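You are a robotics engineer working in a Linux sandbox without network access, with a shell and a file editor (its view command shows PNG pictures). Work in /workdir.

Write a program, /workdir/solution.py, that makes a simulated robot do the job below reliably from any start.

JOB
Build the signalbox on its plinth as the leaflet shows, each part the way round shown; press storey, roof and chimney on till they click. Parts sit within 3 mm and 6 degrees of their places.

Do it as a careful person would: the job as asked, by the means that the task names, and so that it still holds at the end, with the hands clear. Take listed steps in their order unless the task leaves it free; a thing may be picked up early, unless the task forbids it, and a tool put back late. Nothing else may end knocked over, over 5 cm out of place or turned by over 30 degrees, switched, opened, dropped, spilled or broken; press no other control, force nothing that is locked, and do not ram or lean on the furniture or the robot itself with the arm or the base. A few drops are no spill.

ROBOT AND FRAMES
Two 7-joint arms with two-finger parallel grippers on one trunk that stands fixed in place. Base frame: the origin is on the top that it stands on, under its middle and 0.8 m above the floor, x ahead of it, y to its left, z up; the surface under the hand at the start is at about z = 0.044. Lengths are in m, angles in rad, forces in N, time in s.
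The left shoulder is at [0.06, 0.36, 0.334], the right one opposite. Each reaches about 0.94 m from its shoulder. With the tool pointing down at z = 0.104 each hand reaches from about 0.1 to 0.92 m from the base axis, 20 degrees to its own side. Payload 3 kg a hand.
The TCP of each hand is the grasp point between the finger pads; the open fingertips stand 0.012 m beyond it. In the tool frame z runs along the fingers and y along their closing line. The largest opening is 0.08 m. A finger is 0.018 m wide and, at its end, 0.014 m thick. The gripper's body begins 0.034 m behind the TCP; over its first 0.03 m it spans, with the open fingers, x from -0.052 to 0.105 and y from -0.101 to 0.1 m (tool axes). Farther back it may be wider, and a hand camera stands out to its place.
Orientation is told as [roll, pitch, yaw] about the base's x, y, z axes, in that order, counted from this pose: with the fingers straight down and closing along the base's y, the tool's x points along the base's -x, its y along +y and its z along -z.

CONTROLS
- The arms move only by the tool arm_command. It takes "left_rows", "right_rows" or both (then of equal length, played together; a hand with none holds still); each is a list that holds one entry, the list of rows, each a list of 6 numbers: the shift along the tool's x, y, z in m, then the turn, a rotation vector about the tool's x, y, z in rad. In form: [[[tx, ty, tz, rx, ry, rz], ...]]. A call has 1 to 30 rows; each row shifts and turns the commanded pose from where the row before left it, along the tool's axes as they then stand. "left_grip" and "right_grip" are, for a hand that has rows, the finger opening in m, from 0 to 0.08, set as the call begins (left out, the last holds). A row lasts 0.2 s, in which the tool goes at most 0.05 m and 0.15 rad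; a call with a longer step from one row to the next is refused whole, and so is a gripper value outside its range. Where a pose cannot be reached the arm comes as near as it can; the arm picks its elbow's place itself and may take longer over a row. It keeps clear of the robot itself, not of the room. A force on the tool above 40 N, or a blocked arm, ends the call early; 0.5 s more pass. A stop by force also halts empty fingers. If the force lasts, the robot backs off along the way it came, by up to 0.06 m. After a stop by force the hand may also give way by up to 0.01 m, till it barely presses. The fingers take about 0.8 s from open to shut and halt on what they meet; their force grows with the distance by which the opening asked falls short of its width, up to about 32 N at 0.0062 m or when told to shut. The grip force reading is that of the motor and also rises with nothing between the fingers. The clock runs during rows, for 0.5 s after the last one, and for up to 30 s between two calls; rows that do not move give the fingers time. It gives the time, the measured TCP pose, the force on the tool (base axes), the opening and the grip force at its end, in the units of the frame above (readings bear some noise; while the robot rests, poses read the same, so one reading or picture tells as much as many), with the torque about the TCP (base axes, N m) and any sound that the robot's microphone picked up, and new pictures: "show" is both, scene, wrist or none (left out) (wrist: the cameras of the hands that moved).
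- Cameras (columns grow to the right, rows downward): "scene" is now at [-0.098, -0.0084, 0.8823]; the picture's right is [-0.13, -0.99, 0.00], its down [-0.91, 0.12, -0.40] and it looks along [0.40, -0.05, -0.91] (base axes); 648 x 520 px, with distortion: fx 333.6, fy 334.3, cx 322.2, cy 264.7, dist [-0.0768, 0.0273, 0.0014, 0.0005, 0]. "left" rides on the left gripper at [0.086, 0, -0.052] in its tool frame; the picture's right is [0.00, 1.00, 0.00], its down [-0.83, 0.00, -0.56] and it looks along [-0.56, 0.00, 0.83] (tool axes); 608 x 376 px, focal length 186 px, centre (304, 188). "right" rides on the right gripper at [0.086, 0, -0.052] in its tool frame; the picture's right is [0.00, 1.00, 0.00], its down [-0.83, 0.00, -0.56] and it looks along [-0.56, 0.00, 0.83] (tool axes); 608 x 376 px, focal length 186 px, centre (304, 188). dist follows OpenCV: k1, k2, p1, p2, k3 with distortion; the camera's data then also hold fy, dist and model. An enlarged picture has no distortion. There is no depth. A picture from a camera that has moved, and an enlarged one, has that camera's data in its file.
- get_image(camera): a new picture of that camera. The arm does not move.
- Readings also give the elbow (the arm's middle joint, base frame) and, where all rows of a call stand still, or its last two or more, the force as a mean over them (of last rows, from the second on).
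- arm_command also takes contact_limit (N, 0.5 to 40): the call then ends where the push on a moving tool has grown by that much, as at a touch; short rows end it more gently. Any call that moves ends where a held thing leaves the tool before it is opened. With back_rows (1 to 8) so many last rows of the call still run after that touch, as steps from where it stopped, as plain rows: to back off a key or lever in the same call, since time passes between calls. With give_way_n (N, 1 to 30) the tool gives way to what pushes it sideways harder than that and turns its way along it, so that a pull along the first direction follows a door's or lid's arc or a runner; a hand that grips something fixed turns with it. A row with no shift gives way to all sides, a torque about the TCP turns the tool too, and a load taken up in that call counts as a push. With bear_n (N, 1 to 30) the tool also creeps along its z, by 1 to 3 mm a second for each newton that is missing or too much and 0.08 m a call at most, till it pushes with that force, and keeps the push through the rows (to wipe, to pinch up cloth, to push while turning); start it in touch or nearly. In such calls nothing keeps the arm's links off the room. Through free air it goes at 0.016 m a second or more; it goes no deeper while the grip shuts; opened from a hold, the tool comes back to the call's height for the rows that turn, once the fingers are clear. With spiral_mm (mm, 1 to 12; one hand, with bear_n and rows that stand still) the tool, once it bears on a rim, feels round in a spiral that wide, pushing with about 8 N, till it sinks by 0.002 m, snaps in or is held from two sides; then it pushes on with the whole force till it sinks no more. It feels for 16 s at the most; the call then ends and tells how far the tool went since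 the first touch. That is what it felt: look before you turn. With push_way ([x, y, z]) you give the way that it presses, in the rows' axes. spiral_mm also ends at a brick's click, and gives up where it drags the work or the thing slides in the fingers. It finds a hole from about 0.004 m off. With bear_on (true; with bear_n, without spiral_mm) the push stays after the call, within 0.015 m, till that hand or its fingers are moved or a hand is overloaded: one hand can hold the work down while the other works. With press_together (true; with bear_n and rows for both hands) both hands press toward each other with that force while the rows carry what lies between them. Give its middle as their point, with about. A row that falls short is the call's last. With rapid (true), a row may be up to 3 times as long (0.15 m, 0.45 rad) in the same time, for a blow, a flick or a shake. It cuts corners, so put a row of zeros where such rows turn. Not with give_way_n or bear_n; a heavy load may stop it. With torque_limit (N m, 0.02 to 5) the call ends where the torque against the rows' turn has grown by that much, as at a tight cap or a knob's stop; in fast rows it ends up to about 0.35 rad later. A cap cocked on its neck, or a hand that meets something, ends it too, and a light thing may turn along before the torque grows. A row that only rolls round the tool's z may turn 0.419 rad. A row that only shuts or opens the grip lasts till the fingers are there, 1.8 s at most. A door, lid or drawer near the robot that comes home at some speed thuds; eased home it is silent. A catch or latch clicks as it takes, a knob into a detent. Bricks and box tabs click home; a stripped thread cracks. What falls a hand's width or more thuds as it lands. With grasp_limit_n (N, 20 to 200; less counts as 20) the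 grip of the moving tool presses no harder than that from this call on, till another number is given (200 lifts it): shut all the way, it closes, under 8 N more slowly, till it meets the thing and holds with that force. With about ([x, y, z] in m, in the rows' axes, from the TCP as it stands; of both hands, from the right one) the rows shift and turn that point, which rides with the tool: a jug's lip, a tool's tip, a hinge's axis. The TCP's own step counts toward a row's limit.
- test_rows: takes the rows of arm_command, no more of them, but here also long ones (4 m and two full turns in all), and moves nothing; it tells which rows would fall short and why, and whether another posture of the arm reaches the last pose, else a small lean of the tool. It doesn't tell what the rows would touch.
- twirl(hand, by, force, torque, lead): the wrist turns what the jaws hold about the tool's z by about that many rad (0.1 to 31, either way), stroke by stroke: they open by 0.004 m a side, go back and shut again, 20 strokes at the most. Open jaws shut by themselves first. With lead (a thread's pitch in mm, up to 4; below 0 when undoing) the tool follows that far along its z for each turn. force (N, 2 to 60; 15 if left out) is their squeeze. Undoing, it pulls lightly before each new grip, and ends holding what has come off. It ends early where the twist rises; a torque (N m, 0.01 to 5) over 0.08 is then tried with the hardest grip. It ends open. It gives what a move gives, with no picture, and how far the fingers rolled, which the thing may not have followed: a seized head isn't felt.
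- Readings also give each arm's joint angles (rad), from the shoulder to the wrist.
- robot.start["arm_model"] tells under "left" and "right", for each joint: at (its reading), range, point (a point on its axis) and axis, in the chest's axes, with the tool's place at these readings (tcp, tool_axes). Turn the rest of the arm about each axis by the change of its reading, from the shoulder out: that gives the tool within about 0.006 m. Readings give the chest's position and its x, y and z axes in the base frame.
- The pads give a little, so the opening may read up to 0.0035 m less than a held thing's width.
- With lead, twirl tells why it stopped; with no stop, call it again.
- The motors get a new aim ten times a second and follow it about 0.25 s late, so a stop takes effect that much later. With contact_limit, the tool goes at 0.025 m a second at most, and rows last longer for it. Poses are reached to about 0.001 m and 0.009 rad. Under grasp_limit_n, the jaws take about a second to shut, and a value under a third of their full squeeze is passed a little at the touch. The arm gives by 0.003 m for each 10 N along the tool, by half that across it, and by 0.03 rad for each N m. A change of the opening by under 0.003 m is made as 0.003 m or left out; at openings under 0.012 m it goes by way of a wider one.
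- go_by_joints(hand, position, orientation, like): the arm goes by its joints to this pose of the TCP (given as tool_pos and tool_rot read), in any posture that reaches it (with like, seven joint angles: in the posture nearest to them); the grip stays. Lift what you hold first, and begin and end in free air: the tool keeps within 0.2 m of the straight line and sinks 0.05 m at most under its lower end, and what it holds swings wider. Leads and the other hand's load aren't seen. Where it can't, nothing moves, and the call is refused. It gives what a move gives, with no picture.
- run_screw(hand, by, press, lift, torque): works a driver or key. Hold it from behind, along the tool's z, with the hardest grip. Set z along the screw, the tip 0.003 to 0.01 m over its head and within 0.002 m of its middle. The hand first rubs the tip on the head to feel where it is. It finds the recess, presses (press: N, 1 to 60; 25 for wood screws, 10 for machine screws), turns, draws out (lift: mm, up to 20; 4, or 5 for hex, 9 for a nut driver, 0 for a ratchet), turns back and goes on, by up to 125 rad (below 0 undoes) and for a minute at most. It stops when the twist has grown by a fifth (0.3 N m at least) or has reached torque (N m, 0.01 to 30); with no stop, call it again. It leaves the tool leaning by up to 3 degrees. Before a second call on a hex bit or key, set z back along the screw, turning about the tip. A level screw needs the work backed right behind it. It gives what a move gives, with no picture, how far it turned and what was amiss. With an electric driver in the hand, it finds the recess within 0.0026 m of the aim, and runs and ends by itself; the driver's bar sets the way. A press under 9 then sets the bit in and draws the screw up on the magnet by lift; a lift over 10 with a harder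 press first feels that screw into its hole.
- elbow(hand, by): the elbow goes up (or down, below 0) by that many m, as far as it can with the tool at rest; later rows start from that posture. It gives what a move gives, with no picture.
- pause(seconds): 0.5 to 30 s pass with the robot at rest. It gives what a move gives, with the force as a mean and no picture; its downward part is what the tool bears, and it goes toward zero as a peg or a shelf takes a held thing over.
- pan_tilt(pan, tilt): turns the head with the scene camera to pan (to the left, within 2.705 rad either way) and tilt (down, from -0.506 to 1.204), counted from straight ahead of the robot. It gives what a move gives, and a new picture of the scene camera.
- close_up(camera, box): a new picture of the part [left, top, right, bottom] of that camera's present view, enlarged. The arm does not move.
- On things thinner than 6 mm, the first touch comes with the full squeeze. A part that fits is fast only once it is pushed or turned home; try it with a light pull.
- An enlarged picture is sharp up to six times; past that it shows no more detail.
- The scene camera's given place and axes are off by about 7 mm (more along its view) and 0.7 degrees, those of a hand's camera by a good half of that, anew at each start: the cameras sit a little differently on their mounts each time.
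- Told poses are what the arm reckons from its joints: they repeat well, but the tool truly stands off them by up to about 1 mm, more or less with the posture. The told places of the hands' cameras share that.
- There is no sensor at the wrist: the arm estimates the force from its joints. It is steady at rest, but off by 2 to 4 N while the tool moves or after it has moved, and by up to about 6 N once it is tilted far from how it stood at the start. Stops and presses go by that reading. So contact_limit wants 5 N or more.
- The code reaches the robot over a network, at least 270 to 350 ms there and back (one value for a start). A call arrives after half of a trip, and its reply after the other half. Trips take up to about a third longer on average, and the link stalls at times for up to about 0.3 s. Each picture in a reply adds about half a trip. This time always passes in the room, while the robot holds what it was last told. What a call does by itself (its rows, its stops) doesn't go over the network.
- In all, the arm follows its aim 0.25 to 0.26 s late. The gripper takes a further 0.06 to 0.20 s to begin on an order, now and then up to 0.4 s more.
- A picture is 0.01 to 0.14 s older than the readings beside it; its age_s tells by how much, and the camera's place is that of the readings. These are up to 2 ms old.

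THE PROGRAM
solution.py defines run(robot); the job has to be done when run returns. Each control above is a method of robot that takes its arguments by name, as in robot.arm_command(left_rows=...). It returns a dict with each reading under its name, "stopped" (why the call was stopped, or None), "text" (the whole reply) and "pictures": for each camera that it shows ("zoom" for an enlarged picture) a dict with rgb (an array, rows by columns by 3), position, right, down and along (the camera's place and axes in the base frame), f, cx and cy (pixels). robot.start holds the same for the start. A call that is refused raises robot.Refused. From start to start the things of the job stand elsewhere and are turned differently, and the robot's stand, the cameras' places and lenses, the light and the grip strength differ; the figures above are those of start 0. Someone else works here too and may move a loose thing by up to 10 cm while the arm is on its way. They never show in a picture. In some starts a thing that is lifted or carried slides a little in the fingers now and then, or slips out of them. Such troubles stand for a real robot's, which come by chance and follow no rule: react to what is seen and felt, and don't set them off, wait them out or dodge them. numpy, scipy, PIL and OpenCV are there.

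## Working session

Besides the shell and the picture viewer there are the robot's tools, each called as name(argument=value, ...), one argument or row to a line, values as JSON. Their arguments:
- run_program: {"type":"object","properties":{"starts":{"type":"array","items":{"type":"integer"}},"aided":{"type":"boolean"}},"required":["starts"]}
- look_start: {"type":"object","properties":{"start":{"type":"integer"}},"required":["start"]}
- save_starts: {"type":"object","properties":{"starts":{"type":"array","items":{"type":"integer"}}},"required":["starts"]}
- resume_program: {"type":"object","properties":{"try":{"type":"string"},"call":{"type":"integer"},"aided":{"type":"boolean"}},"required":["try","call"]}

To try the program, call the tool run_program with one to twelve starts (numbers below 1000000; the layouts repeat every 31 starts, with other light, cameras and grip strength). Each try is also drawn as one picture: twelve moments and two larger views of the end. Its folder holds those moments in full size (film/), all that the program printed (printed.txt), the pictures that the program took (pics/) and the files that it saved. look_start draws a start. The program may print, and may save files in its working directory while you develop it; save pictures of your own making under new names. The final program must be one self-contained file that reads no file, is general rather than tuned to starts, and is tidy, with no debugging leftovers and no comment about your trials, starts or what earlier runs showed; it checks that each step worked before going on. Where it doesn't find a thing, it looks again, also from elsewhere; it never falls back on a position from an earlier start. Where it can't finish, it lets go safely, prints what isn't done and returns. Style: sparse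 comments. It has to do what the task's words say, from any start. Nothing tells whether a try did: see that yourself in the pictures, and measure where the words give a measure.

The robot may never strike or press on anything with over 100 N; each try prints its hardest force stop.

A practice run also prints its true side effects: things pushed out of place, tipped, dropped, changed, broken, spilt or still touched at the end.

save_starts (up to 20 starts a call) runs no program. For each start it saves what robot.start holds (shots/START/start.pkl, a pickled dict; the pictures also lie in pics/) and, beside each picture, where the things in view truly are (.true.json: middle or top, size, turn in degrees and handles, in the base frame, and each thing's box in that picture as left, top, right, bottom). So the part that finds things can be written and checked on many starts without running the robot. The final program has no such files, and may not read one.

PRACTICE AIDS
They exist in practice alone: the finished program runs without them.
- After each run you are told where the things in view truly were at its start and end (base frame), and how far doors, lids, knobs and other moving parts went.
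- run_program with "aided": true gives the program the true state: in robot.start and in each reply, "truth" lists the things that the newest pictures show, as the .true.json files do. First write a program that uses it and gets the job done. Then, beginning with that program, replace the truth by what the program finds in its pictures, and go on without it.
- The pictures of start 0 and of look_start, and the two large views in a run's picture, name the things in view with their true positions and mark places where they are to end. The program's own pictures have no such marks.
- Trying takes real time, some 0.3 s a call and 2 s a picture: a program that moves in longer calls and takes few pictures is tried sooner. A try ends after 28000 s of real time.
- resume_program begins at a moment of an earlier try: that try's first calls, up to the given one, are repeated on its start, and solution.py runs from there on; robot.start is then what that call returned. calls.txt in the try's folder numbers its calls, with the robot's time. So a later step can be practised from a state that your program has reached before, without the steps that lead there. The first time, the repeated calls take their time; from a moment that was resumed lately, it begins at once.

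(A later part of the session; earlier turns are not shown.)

run_program(
  starts=[36,38,41,45,46,51,61,39],
  aided=true,
)

```text
start 36: the program ran to its end; ended at 2008 s after 891 calls; force stops 0; side effects: none; picture: runs/020_start36/film.png
truly, at the start (base frame, m): long blind wall middle [0.497, 0.26, 0.044], turned -90.0 degrees; short blind wall middle [0.407, 0.26, 0.044], turned -90.0 degrees; door wall middle [0.362, 0.26, 0.044], turned -90.0 degrees; window wall middle [0.452, 0.26, 0.044], turned -90.0 degrees; plank floor middle [0.372, 0.359, 0.018], turned 82.0 degrees; lever frame middle [0.211, -0.278, 0.034], turned 135.0 degrees; black model heater middle [0.257, -0.31, 0.036], turned -90.0 degrees; green staircase middle [0.293, -0.175, 0.046], turned 125.0 degrees; glazed storey middle [0.161, 0.17, 0.036], turned -174.0 degrees; brick chimney middle [0.261, -0.429, 0.022], turned 146.0 degrees; leaflet middle [0.44, -0.257, 0.147], turned -90.0 degrees; tied bundle of pipes middle [0.577, -0.116, 0.072], turned -90.0 degrees; pipe with the small wire loop middle [0.613, -0.105, 0.071], turned -90.0 degrees; yellow wagon middle [0.594, -0.122, 0.04], turned -90.0 degrees; bucket link middle [0.595, -0.403, 0.173], turned to 0.0 degrees (shut 0.0, open 80.0); bucket rocker middle [0.603, -0.405, 0.184], turned to -0.0 degrees (shut 0.0, open 80.0)
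truly, at the end (base frame, m): long blind wall middle [0.455, 0.079, 0.054], turned -90.0 degrees; short blind wall middle [0.429, 0.028, 0.054], turned 180.0 degrees; door wall middle [0.43, 0.132, 0.054], turned 180.0 degrees; window wall middle [0.403, 0.079, 0.054], turned -90.0 degrees; plank floor middle [0.43, 0.08, 0.088], turned -90.0 degrees; lever frame middle [0.42, 0.073, 0.108], turned -90.0 degrees; black model heater middle [0.441, 0.116, 0.11], turned -71.0 degrees; green staircase middle [0.401, 0.006, 0.06], turned -90.0 degrees; glazed storey middle [0.43, 0.08, 0.116], turned -90.0 degrees; slate roof middle [0.43, 0.08, 0.156], turned -90.0 degrees; brick chimney middle [0.43, 0.11, 0.185], turned 180.0 degrees; signalbox kit board middle [0.367, -0.07, 0.015], turned -90.0 degrees; stone plinth middle [0.429, 0.068, 0.049], turned -90.0 degrees; pipe with the small wire loop middle [0.613, -0.105, 0.071], turned -90.0 degrees; tied bundle of pipes middle [0.577, -0.116, 0.072], turned -90.0 degrees; model yard hut middle [0.691, -0.086, 0.075], turned -90.0 degrees
truly, parts that move: bucket link turns from 0 (shut) to 80 (open) degrees: 0 at the start, 0 to 0 on the way, 0 at the end; bucket rocker turns from 0 (shut) to 80 (open) degrees: -0 at the start, -0 to -0 on the way, -0 at the end; digger stick turns from 0 (shut) to 28 (open) degrees: -0 at the start, -0 to -0 on the way, -0 at the end; stick push rod turns from 0 (shut) to 80 (open) degrees: 0 at the start, 0 to 0 on the way, 0 at the end; yellow wagon fourth wheelset turns from 0 (shut) to 360 (open) degrees: -0 at the start, -0 to -0 on the way, -0 at the end; servo horn turns from 0 (shut) to 80 (open) degrees: -0 at the start, -0 to -0 on the way, -0 at the end; servo push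 rod turns from 0 (shut) to 80 (open) degrees: 0 at the start, 0 to 0 on the way, 0 at the end; lifting hook turns from 0 (shut) to 70 (open) degrees: -0 at the start, -0 to -0 on the way, -0 at the end
673s the right arm did not get through
1209s no hand can push on the stairs
1278s no hand can push on the stairs
1340s no hand can push on the stairs
1402s no hand can push on the stairs
1505s no hand can push on the stairs
1566s no hand can push on the stairs
1634s no hand can push on the stairs
1700s no hand can push on the stairs
1760s no hand can push on the stairs
1822s no hand can push on the stairs
1885s no hand can push on the stairs
1947s no hand can push on the stairs
2008s no hand can push on the stairs
GAVE UP the stairs would not go into its place
2008s cpu 327 fitted 10

start 38: the program did not end by itself; ended at 826 s after 421 calls; force stops 0; side effects: none; picture: runs/020_start38/film.png
truly, at the start (base frame, m): long blind wall middle [0.497, 0.26, 0.044], turned -90.0 degrees; short blind wall middle [0.407, 0.26, 0.044], turned -90.0 degrees; door wall middle [0.362, 0.26, 0.044], turned -90.0 degrees; window wall middle [0.452, 0.26, 0.044], turned -90.0 degrees; plank floor middle [0.234, 0.328, 0.023], turned -117.0 degrees; lever frame middle [0.174, -0.213, 0.02], turned -56.0 degrees; black model heater middle [0.257, -0.31, 0.036], turned -90.0 degrees; green staircase middle [0.167, 0.159, 0.032], turned 149.0 degrees; glazed storey middle [0.316, 0.148, 0.042], turned 107.0 degrees; slate roof middle [0.188, -0.049, 0.028], turned 6.0 degrees; brick chimney middle [0.307, -0.26, 0.022], turned -168.0 degrees; tied bundle of pipes middle [0.577, -0.117, 0.072], turned -90.0 degrees; pipe with the small wire loop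 middle [0.613, -0.105, 0.071], turned -90.0 degrees; yellow wagon middle [0.594, -0.122, 0.04], turned -90.0 degrees; model yard hut middle [0.691, -0.086, 0.075], turned -90.0 degrees; yellow wagon fourth wheelset middle [0.594, -0.009, 0.024], turned to -0.0 degrees (shut 0.0, open 360.0)
truly, at the end (base frame, m): long blind wall middle [0.456, 0.079, 0.054], turned -90.0 degrees; short blind wall middle [0.43, 0.027, 0.054], turned 180.0 degrees; door wall middle [0.43, 0.132, 0.054], turned 0.0 degrees; window wall middle [0.404, 0.079, 0.054], turned -90.0 degrees; plank floor middle [0.43, 0.079, 0.088], turned -90.0 degrees; lever frame middle [0.174, -0.213, 0.02], turned -56.0 degrees; black model heater middle [0.257, -0.31, 0.036], turned -90.0 degrees; green staircase middle [0.167, 0.159, 0.032], turned 149.0 degrees; glazed storey middle [0.316, 0.148, 0.042], turned 107.0 degrees; slate roof middle [0.188, -0.049, 0.028], turned 6.0 degrees; brick chimney middle [0.307, -0.26, 0.022], turned -168.0 degrees; leaflet middle [0.44, -0.257, 0.147], turned -90.0 degrees; pipe with the wire sling middle [0.589, -0.423, 0.092], turned -90.0 degrees; red wagon middle [0.594, -0.425, 0.04], turned -90.0 degrees; red wagon second wheelset middle [0.594, -0.488, 0.024], turned to 0.0 degrees (shut 0.0, open 360.0); servo push rod middle [0.612, -0.422, 0.214], turned to 0.0 degrees (shut 0.0, open 80.0)
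truly, parts that move: yellow wagon fourth wheelset turns from 0 (shut) to 360 (open) degrees: -0 at the start, -0 to -0 on the way, -0 at the end; digger stick turns from 0 (shut) to 28 (open) degrees: -0 at the start, -0 to -0 on the way, -0 at the end; servo push rod turns from 0 (shut) to 80 (open) degrees: 0 at the start, 0 to 0 on the way, 0 at the end; digger coupler turns from 0 (shut) to 22 (open) degrees: -0 at the start, -0 to -0 on the way, -0 at the end; yellow wagon third wheelset turns from 0 (shut) to 360 (open) degrees: -0 at the start, -0 to -0 on the way, -0 at the end; lifting hook turns from 0 (shut) to 70 (open) degrees: -0 at the start, -0 to -0 on the way, -0 at the end; red wagon second wheelset turns from 0 (shut) to 360 (open) degrees: 0 at the start, 0 to 0 on the way, 0 at the end
398s the door wall has slid in the fingers
497s the right arm did not get through
540s the right arm did not get through
577s the left arm did not get through
616s the right arm did not get through
659s the right arm did not get through
700s the left arm did not get through
729s the left arm did not get through

start 41: the program ran to its end; ended at 983 s after 475 calls; force stops 0; side effects: none; picture: runs/020_start41/film.png
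truly, at the start (base frame, m): long blind wall middle [0.447, 0.31, 0.044], turned -90.0 degrees; short blind wall middle [0.357, 0.31, 0.044], turned -90.0 degrees; door wall middle [0.312, 0.31, 0.044], turned -90.0 degrees; window wall middle [0.402, 0.31, 0.044], turned -90.0 degrees; plank floor middle [0.246, 0.365, 0.023], turned -113.0 degrees; lever frame middle [0.249, -0.106, 0.034], turned -47.0 degrees; black model heater middle [0.207, -0.26, 0.036], turned -90.0 degrees; green staircase middle [0.1, 0.058, 0.032], turned -38.0 degrees; glazed storey middle [0.239, 0.163, 0.042], turned 122.0 degrees; slate roof middle [0.219, 0.002, 0.031], turned -90.0 degrees; brick chimney middle [0.258, -0.29, 0.022], turned 89.0 degrees; tied bundle of pipes middle [0.527, -0.067, 0.072], turned -90.0 degrees; pipe with the small wire loop middle [0.563, -0.055, 0.071], turned -90.0 degrees; model yard hut middle [0.641, -0.036, 0.075], turned -90.0 degrees; yellow wagon middle [0.544, -0.072, 0.04], turned -90.0 degrees; model goods shed middle [0.705, -0.101, 0.085], turned -90.0 degrees
truly, at the end (base frame, m): long blind wall middle [0.405, 0.129, 0.054], turned -90.0 degrees; short blind wall middle [0.379, 0.078, 0.054], turned 180.0 degrees; door wall middle [0.379, 0.182, 0.054], turned 180.0 degrees; window wall middle [0.353, 0.13, 0.054], turned -90.0 degrees; plank floor middle [0.246, 0.364, 0.023], turned -115.0 degrees; lever frame middle [0.249, -0.106, 0.034], turned -47.0 degrees; black model heater middle [0.207, -0.26, 0.036], turned -90.0 degrees; green staircase middle [0.1, 0.058, 0.032], turned -38.0 degrees; glazed storey middle [0.239, 0.163, 0.042], turned 122.0 degrees; slate roof middle [0.219, 0.002, 0.031], turned -90.0 degrees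; brick chimney middle [0.258, -0.29, 0.022], turned 89.0 degrees; stone plinth middle [0.379, 0.118, 0.049], turned -90.0 degrees; signalbox kit board middle [0.317, -0.02, 0.015], turned -90.0 degrees; yellow wagon fourth wheelset middle [0.544, 0.041, 0.024], turned to -0.0 degrees (shut 0.0, open 360.0)
truly, parts that move: digger coupler turns from 0 (shut) to 22 (open) degrees: -0 at the start, -0 to -0 on the way, -0 at the end; yellow wagon fourth wheelset turns from 0 (shut) to 360 (open) degrees: -0 at the start, -0 to -0 on the way, -0 at the end; lifting hook turns from 0 (shut) to 70 (open) degrees: -0 at the start, -0 to -0 on the way, -0 at the end; digger boom turns from 0 (shut) to 24 (open) degrees: -0 at the start, -0 to -0 on the way, -0 at the end; yellow wagon third wheelset turns from 0 (shut) to 360 (open) degrees: -0 at the start, -0 to -0 on the way, -0 at the end; brown carton left bottom flap turns from 90 (shut) to 0 (open) degrees: 0 at the start, 0 to 0 on the way, 0 at the end
471s the fingers met something on the way to the floor
510s the fingers met something on the way to the floor
554s the fingers met something on the way to the floor
590s the fingers met something on the way to the floor
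621s the fingers met something on the way to the floor
651s the left hand met something
692s the fingers met something on the way to the floor
740s the fingers met something on the way to the floor
780s the fingers met something on the way to the floor
812s the fingers met something on the way to the floor
855s the fingers met something on the way to the floor
895s the fingers met something on the way to the floor
944s the fingers met something on the way to the floor
983s the left arm did not get through
GAVE UP the floor would not go into its place
983s cpu 141 fitted 4

start 45: the program ran to its end; ended at 2023 s after 912 calls; force stops 0; side effects: none; picture: runs/020_start45/film.png
truly, at the start (base frame, m): long blind wall middle [0.497, 0.26, 0.044], turned -90.0 degrees; short blind wall middle [0.407, 0.26, 0.044], turned -90.0 degrees; door wall middle [0.362, 0.26, 0.044], turned -90.0 degrees; window wall middle [0.452, 0.26, 0.044], turned -90.0 degrees; plank floor middle [0.208, 0.281, 0.023], turned -88.0 degrees; lever frame middle [0.221, -0.368, 0.034], turned 137.0 degrees; black model heater middle [0.257, -0.31, 0.036], turned -90.0 degrees; green staircase middle [0.172, -0.154, 0.032], turned -14.0 degrees; glazed storey middle [0.258, 0.133, 0.042], turned 78.0 degrees; slate roof middle [0.239, -0.027, 0.031], turned -97.0 degrees; brick chimney middle [0.297, -0.448, 0.022], turned -130.0 degrees; pipe with the small wire loop middle [0.613, -0.105, 0.071], turned -90.0 degrees; tied bundle of pipes middle [0.577, -0.116, 0.072], turned -90.0 degrees; model yard hut middle [0.691, -0.086, 0.075], turned -90.0 degrees; model goods shed middle [0.755, -0.15, 0.085], turned -90.0 degrees; yellow wagon middle [0.594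, -0.122, 0.04], turned -90.0 degrees
truly, at the end (base frame, m): long blind wall middle [0.455, 0.08, 0.054], turned -90.0 degrees; short blind wall middle [0.43, 0.028, 0.054], turned 180.0 degrees; door wall middle [0.43, 0.132, 0.054], turned 0.0 degrees; window wall middle [0.403, 0.08, 0.054], turned -90.0 degrees; plank floor middle [0.43, 0.08, 0.088], turned -90.0 degrees; lever frame middle [0.421, 0.074, 0.108], turned -90.0 degrees; black model heater middle [0.441, 0.116, 0.11], turned 18.0 degrees; green staircase middle [0.401, 0.006, 0.06], turned -90.0 degrees; glazed storey middle [0.43, 0.08, 0.116], turned -90.0 degrees; slate roof middle [0.43, 0.08, 0.156], turned -90.0 degrees; brick chimney middle [0.43, 0.11, 0.185], turned 180.0 degrees; signalbox kit board middle [0.367, -0.07, 0.015], turned -90.0 degrees; stone plinth middle [0.429, 0.068, 0.049], turned -90.0 degrees; pipe with the small wire loop middle [0.613, -0.105, 0.071], turned -90.0 degrees; tied bundle of pipes middle [0.577, -0.116, 0.072], turned -90.0 degrees; model yard hut middle [0.691, -0.086, 0.075], turned -90.0 degrees
truly, parts that move: digger stick turns from 0 (shut) to 28 (open) degrees: -0 at the start, -0 to -0 on the way, -0 at the end; yellow wagon fourth wheelset turns from 0 (shut) to 360 (open) degrees: -0 at the start, -0 to -0 on the way, -0 at the end; digger coupler turns from 0 (shut) to 22 (open) degrees: -0 at the start, -0 to -0 on the way, -0 at the end; lifting hook turns from 0 (shut) to 70 (open) degrees: -0 at the start, -0 to -0 on the way, -0 at the end; yellow wagon third wheelset turns from 0 (shut) to 360 (open) degrees: -0 at the start, -0 to -0 on the way, -0 at the end; yellow wagon coupling loop turns from 0 (shut) to 50 (open)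 degrees: -0 at the start, -0 to -0 on the way, -0 at the end; red wagon fourth wheelset turns from 0 (shut) to 360 (open) degrees: 0 at the start, 0 to 0 on the way, 0 at the end; digger boom turns from 0 (shut) to 24 (open) degrees: -0 at the start, -0 to -0 on the way, -0 at the end
388s stopped (left hand): the arm was blocked; the commanded pose is now the measured one
514s the fingers met something on the way to the floor
633s the fingers met something on the way to the heater
763s the fingers met something on the way to the lever frame
1272s no hand can push on the stairs
1332s no hand can push on the stairs
1392s no hand can push on the stairs
1454s no hand can push on the stairs
1551s no hand can push on the stairs
1609s no hand can push on the stairs
1669s no hand can push on the stairs
1727s no hand can push on the stairs
1786s no hand can push on the stairs
1845s no hand can push on the stairs
1904s no hand can push on the stairs
1964s no hand can push on the stairs
2023s no hand can push on the stairs
GAVE UP the stairs would not go into its place
2023s cpu 324 fitted 10

start 46: the simulator could not run this start; take another

start 51: the program ran to its end; ended at 1833 s after 868 calls; force stops 0; side effects: none; picture: runs/020_start51/film.png
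truly, at the start (base frame, m): long blind wall middle [0.497, 0.31, 0.044], turned -90.0 degrees; short blind wall middle [0.407, 0.31, 0.044], turned -90.0 degrees; door wall middle [0.362, 0.31, 0.044], turned -90.0 degrees; window wall middle [0.452, 0.31, 0.044], turned -90.0 degrees; plank floor middle [0.254, 0.389, 0.021], turned 42.0 degrees; lever frame middle [0.264, -0.141, 0.034], turned 113.0 degrees; black model heater middle [0.257, -0.26, 0.036], turned -90.0 degrees; green staircase middle [0.17, -0.218, 0.032], turned 71.0 degrees; glazed storey middle [0.304, 0.18, 0.042], turned -170.0 degrees; slate roof middle [0.245, 0.069, 0.031], turned -162.0 degrees; brick chimney middle [0.235, -0.216, 0.022], turned -115.0 degrees; tied bundle of pipes middle [0.577, -0.067, 0.072], turned -90.0 degrees; pipe with the small wire loop middle [0.613, -0.055, 0.071], turned -90.0 degrees; model yard hut middle [0.691, -0.036, 0.075], turned -90.0 degrees; yellow wagon middle [0.594, -0.072, 0.04], turned -90.0 degrees; yellow wagon fourth wheelset middle [0.594, 0.041, 0.024], turned to -0.0 degrees (shut 0.0, open 360.0)
truly, at the end (base frame, m): long blind wall middle [0.456, 0.13, 0.054], turned -90.0 degrees; short blind wall middle [0.429, 0.079, 0.054], turned 180.0 degrees; door wall middle [0.43, 0.183, 0.054], turned -180.0 degrees; window wall middle [0.404, 0.131, 0.054], turned -90.0 degrees; plank floor middle [0.43, 0.131, 0.088], turned -90.0 degrees; lever frame middle [0.422, 0.125, 0.108], turned 90.0 degrees; black model heater middle [0.442, 0.167, 0.11], turned -51.0 degrees; green staircase middle [0.402, 0.057, 0.06], turned -90.0 degrees; glazed storey middle [0.43, 0.131, 0.116], turned -90.0 degrees; slate roof middle [0.43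, 0.131, 0.157], turned -90.0 degrees; brick chimney middle [0.43, 0.161, 0.185], turned 0.0 degrees; signalbox kit board middle [0.367, -0.02, 0.015], turned -90.0 degrees; stone plinth middle [0.43, 0.119, 0.049], turned -90.0 degrees; yellow wagon fourth wheelset middle [0.594, 0.041, 0.024], turned to -0.0 degrees (shut 0.0, open 360.0); tied bundle of pipes middle [0.577, -0.067, 0.072], turned -90.0 degrees; pipe with the small wire loop middle [0.613, -0.055, 0.071], turned -90.0 degrees
truly, parts that move: yellow wagon fourth wheelset turns from 0 (shut) to 360 (open) degrees: -0 at the start, -0 to -0 on the way, -0 at the end; digger stick turns from 0 (shut) to 28 (open) degrees: -0 at the start, -0 to -0 on the way, -0 at the end; digger coupler turns from 0 (shut) to 22 (open) degrees: -0 at the start, -0 to -0 on the way, -0 at the end; yellow wagon third wheelset turns from 0 (shut) to 360 (open) degrees: -0 at the start, -0 to -0 on the way, -0 at the end; lifting hook turns from 0 (shut) to 70 (open) degrees: -0 at the start, -0 to -0 on the way, -0 at the end; brown carton left wall turns from 90 (shut) to 0 (open) degrees: 2 at the start, 2 to 2 on the way, 2 at the end; brown carton left bottom flap turns from 90 (shut) to 0 (open) degrees: 0 at the start, 0 to 0 on the way, 0 at the end; red wagon fourth wheelset turns from 0 (shut) to 360 (open) degrees: 0 at the start, 0 to 0 on the way, 0 at the end
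969s the fingers met something on the way to the stairs
1018s the fingers met something on the way to the stairs
1059s the fingers met something on the way to the stairs
1093s the fingers met something on the way to the stairs
1201s no hand can push on the stairs
1274s no hand can push on the stairs
1353s no hand can push on the stairs
1429s no hand can push on the stairs
1503s no hand can push on the stairs
1580s no hand can push on the stairs
1664s no hand can push on the stairs
1747s no hand can push on the stairs
1832s no hand can push on the stairs
GAVE UP the stairs would not go into its place
1832s cpu 330 fitted 10

start 61: the program ran to its end; ended at 1923 s after 850 calls; force stops 0; side effects: none; picture: runs/020_start61/film.png
truly, at the start (base frame, m): long blind wall middle [0.497, 0.26, 0.044], turned -90.0 degrees; short blind wall middle [0.407, 0.26, 0.044], turned -90.0 degrees; door wall middle [0.362, 0.26, 0.044], turned -90.0 degrees; window wall middle [0.452, 0.26, 0.044], turned -90.0 degrees; plank floor middle [0.179, -0.059, 0.013], turned 93.0 degrees; lever frame middle [0.171, -0.26, 0.006], turned 89.0 degrees; black model heater middle [0.257, -0.31, 0.036], turned -90.0 degrees; green staircase middle [0.158, 0.106, 0.032], turned -20.0 degrees; glazed storey middle [0.315, 0.126, 0.042], turned 77.0 degrees; slate roof middle [0.186, 0.218, 0.027], turned 179.0 degrees; brick chimney middle [0.304, -0.336, 0.022], turned 28.0 degrees; leaflet middle [0.44, -0.257, 0.147], turned -90.0 degrees; digger stick middle [0.629, -0.412, 0.229], turned to -0.0 degrees (shut 0.0, open 28.0); bucket rocker middle [0.603, -0.405, 0.184], turned to -0.0 degrees (shut 0.0, open 80.0); bucket link middle [0.595, -0.403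, 0.173], turned to 0.0 degrees (shut 0.0, open 80.0); servo push rod middle [0.612, -0.422, 0.214], turned to 0.0 degrees (shut 0.0, open 80.0)
truly, at the end (base frame, m): long blind wall middle [0.456, 0.079, 0.054], turned -90.0 degrees; short blind wall middle [0.429, 0.028, 0.054], turned 180.0 degrees; window wall middle [0.404, 0.079, 0.054], turned -90.0 degrees; plank floor middle [0.43, 0.08, 0.088], turned -90.0 degrees; lever frame middle [0.421, 0.074, 0.108], turned 90.0 degrees; black model heater middle [0.441, 0.116, 0.11], turned 17.0 degrees; green staircase middle [0.401, 0.006, 0.06], turned -89.0 degrees; glazed storey middle [0.43, 0.08, 0.116], turned -90.0 degrees; slate roof middle [0.43, 0.08, 0.156], turned -90.0 degrees; brick chimney middle [0.43, 0.11, 0.185], turned 180.0 degrees; signalbox kit board middle [0.367, -0.07, 0.015], turned -90.0 degrees; stone plinth middle [0.429, 0.068, 0.049], turned -90.0 degrees; pipe with the small wire loop middle [0.613, -0.105, 0.071], turned -90.0 degrees; tied bundle of pipes middle [0.577, -0.116, 0.072], turned -90.0 degrees; model yard hut middle [0.691, -0.086, 0.075], turned -90.0 degrees; yellow wagon fourth wheelset middle [0.594, -0.009, 0.024], turned to -0.0 degrees (shut 0.0, open 360.0)
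truly, parts that move: digger stick turns from 0 (shut) to 28 (open) degrees: -0 at the start, -0 to -0 on the way, -0 at the end; bucket rocker turns from 0 (shut) to 80 (open) degrees: -0 at the start, -0 to -0 on the way, -0 at the end; bucket link turns from 0 (shut) to 80 (open) degrees: 0 at the start, 0 to 0 on the way, 0 at the end; servo push rod turns from 0 (shut) to 80 (open) degrees: 0 at the start, 0 to 0 on the way, 0 at the end; yellow wagon fourth wheelset turns from 0 (shut) to 360 (open) degrees: -0 at the start, -0 to -0 on the way, -0 at the end; yellow wagon third wheelset turns from 0 (shut) to 360 (open) degrees: -0 at the start, -0 to -0 on the way, -0 at the end; red wagon fourth wheelset turns from 0 (shut) to 360 (open) degrees: 0 at the start, 0 to 0 on the way, 0 at the end; digger coupler turns from 0 (shut) to 22 (open) degrees: -0 at the start, -0 to -0 on the way, -0 at the end
1134s no hand can push on the stairs
1197s no hand can push on the stairs
1257s no hand can push on the stairs
1322s no hand can push on the stairs
1389s no hand can push on the stairs
1451s no hand can push on the stairs
1549s no hand can push on the stairs
1607s no hand can push on the stairs
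1674s no hand can push on the stairs
1740s no hand can push on the stairs
1800s no hand can push on the stairs
1862s no hand can push on the stairs
1923s no hand can push on the stairs
GAVE UP the stairs would not go into its place
1923s cpu 324 fitted 10

start 39: the program ran to its end; ended at 2052 s after 919 calls; force stops 0; side effects: none; picture: runs/020_start39/film.png
truly, at the start (base frame, m): long blind wall middle [0.497, 0.21, 0.044], turned -90.0 degrees; short blind wall middle [0.407, 0.21, 0.044], turned -90.0 degrees; door wall middle [0.362, 0.21, 0.044], turned -90.0 degrees; window wall middle [0.452, 0.21, 0.044], turned -90.0 degrees; plank floor middle [0.261, 0.239, 0.023], turned 8.0 degrees; lever frame middle [0.216, -0.453, 0.034], turned 2.0 degrees; black model heater middle [0.257, -0.36, 0.036], turned -90.0 degrees; green staircase middle [0.144, -0.21, 0.011], turned 98.0 degrees; glazed storey middle [0.241, 0.022, 0.042], turned -19.0 degrees; slate roof middle [0.269, -0.098, 0.031], turned -90.0 degrees; brick chimney middle [0.295, -0.428, 0.022], turned -7.0 degrees; digger stick middle [0.629, -0.462, 0.229], turned to -0.0 degrees (shut 0.0, open 28.0); bucket rocker middle [0.603, -0.455, 0.184], turned to -0.0 degrees (shut 0.0, open 80.0); bucket link middle [0.595, -0.453, 0.173], turned to 0.0 degrees (shut 0.0, open 80.0); stick push rod middle [0.655, -0.467, 0.261], turned to 0.0 degrees (shut 0.0, open 80.0); servo push rod middle [0.612, -0.472, 0.214], turned to 0.0 degrees (shut 0.0, open 80.0)
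truly, at the end (base frame, m): long blind wall middle [0.456, 0.029, 0.054], turned -90.0 degrees; short blind wall middle [0.429, -0.023, 0.054], turned 180.0 degrees; door wall middle [0.429, 0.081, 0.054], turned 180.0 degrees; window wall middle [0.403, 0.029, 0.054], turned -90.0 degrees; plank floor middle [0.43, 0.029, 0.088], turned -90.0 degrees; lever frame middle [0.421, 0.024, 0.108], turned -90.0 degrees; black model heater middle [0.441, 0.065, 0.11], turned -89.0 degrees; green staircase middle [0.402, -0.044, 0.06], turned -90.0 degrees; glazed storey middle [0.43, 0.029, 0.116], turned -90.0 degrees; slate roof middle [0.43, 0.029, 0.156], turned -90.0 degrees; brick chimney middle [0.43, 0.059, 0.185], turned -180.0 degrees; signalbox kit board middle [0.367, -0.12, 0.015], turned -90.0 degrees; stone plinth middle [0.429, 0.017, 0.049], turned -90.0 degrees; yellow wagon fourth wheelset middle [0.594, -0.059, 0.024], turned to -0.0 degrees (shut 0.0, open 360.0); yellow wagon third wheelset middle [0.594, -0.111, 0.024], turned to -0.0 degrees (shut 0.0, open 360.0); tied bundle of pipes middle [0.577, -0.166, 0.072], turned -90.0 degrees
truly, parts that move: digger stick turns from 0 (shut) to 28 (open) degrees: -0 at the start, -0 to -0 on the way, -0 at the end; bucket rocker turns from 0 (shut) to 80 (open) degrees: -0 at the start, -0 to -0 on the way, -0 at the end; bucket link turns from 0 (shut) to 80 (open) degrees: 0 at the start, 0 to 0 on the way, 0 at the end; stick push rod turns from 0 (shut) to 80 (open) degrees: 0 at the start, 0 to 0 on the way, 0 at the end; servo push rod turns from 0 (shut) to 80 (open) degrees: 0 at the start, 0 to 0 on the way, 0 at the end; servo horn turns from 0 (shut) to 80 (open) degrees: -0 at the start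, -0 to -0 on the way, -0 at the end; yellow wagon fourth wheelset turns from 0 (shut) to 360 (open) degrees: -0 at the start, -0 to -0 on the way, -0 at the end; yellow wagon third wheelset turns from 0 (shut) to 360 (open) degrees: -0 at the start, -0 to -0 on the way, -0 at the end
525s the left arm did not get through
1114s stopped (left hand): the arm was blocked; the commanded pose is now the measured one
1276s no hand can push on the stairs
1347s no hand can push on the stairs
1426s no hand can push on the stairs
1583s no hand can push on the stairs
1659s no hand can push on the stairs
1741s no hand can push on the stairs
1819s no hand can push on the stairs
1896s no hand can push on the stairs
1974s no hand can push on the stairs
2051s no hand can push on the stairs
GAVE UP the stairs would not go into its place
2051s cpu 349 fitted 10
```

```bash
cd /workdir && ls && wc -l src/*.py && ls runs | tail -20
```

```text
body.py
body_drop.py
body_main.py
build_dev.sh
cal.pkl
cal19.py
calib_dev.py
dbg.py
dev.py
devhead.py
devtail.py
ed.py
fix19.pkl
lg.py
lib0.py
m19.py
m_plinth.py
mont.py
o0.txt
o1.txt
o2.txt
off.py
pics
rawq.py
runs
shots
solution.py
src
src_v1
src_v2
start0
summ.py
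t.py
t2.py
t3.py
t4.py
t5.py
t6.py
t7.py
t8.py
t9.py
tp.pkl
v
   201 src/a_geom.py
   197 src/b_arm.py
   346 src/c_vision.py
   298 src/d_motion.py
   171 src/e_parts.py
   309 src/f_bench.py
   103 src/g_grasp.py
   188 src/h_plan.py
   302 src/i_build.py
  2115 total
012_start77
013_start33
013_start36
014_start33
015_start33
016_start33
017_start36
017_start38
017_start40
018_start40
019_start33
019_start40
020_start36
020_start38
020_start39
020_start41
020_start45
020_start46
020_start51
020_start61
```

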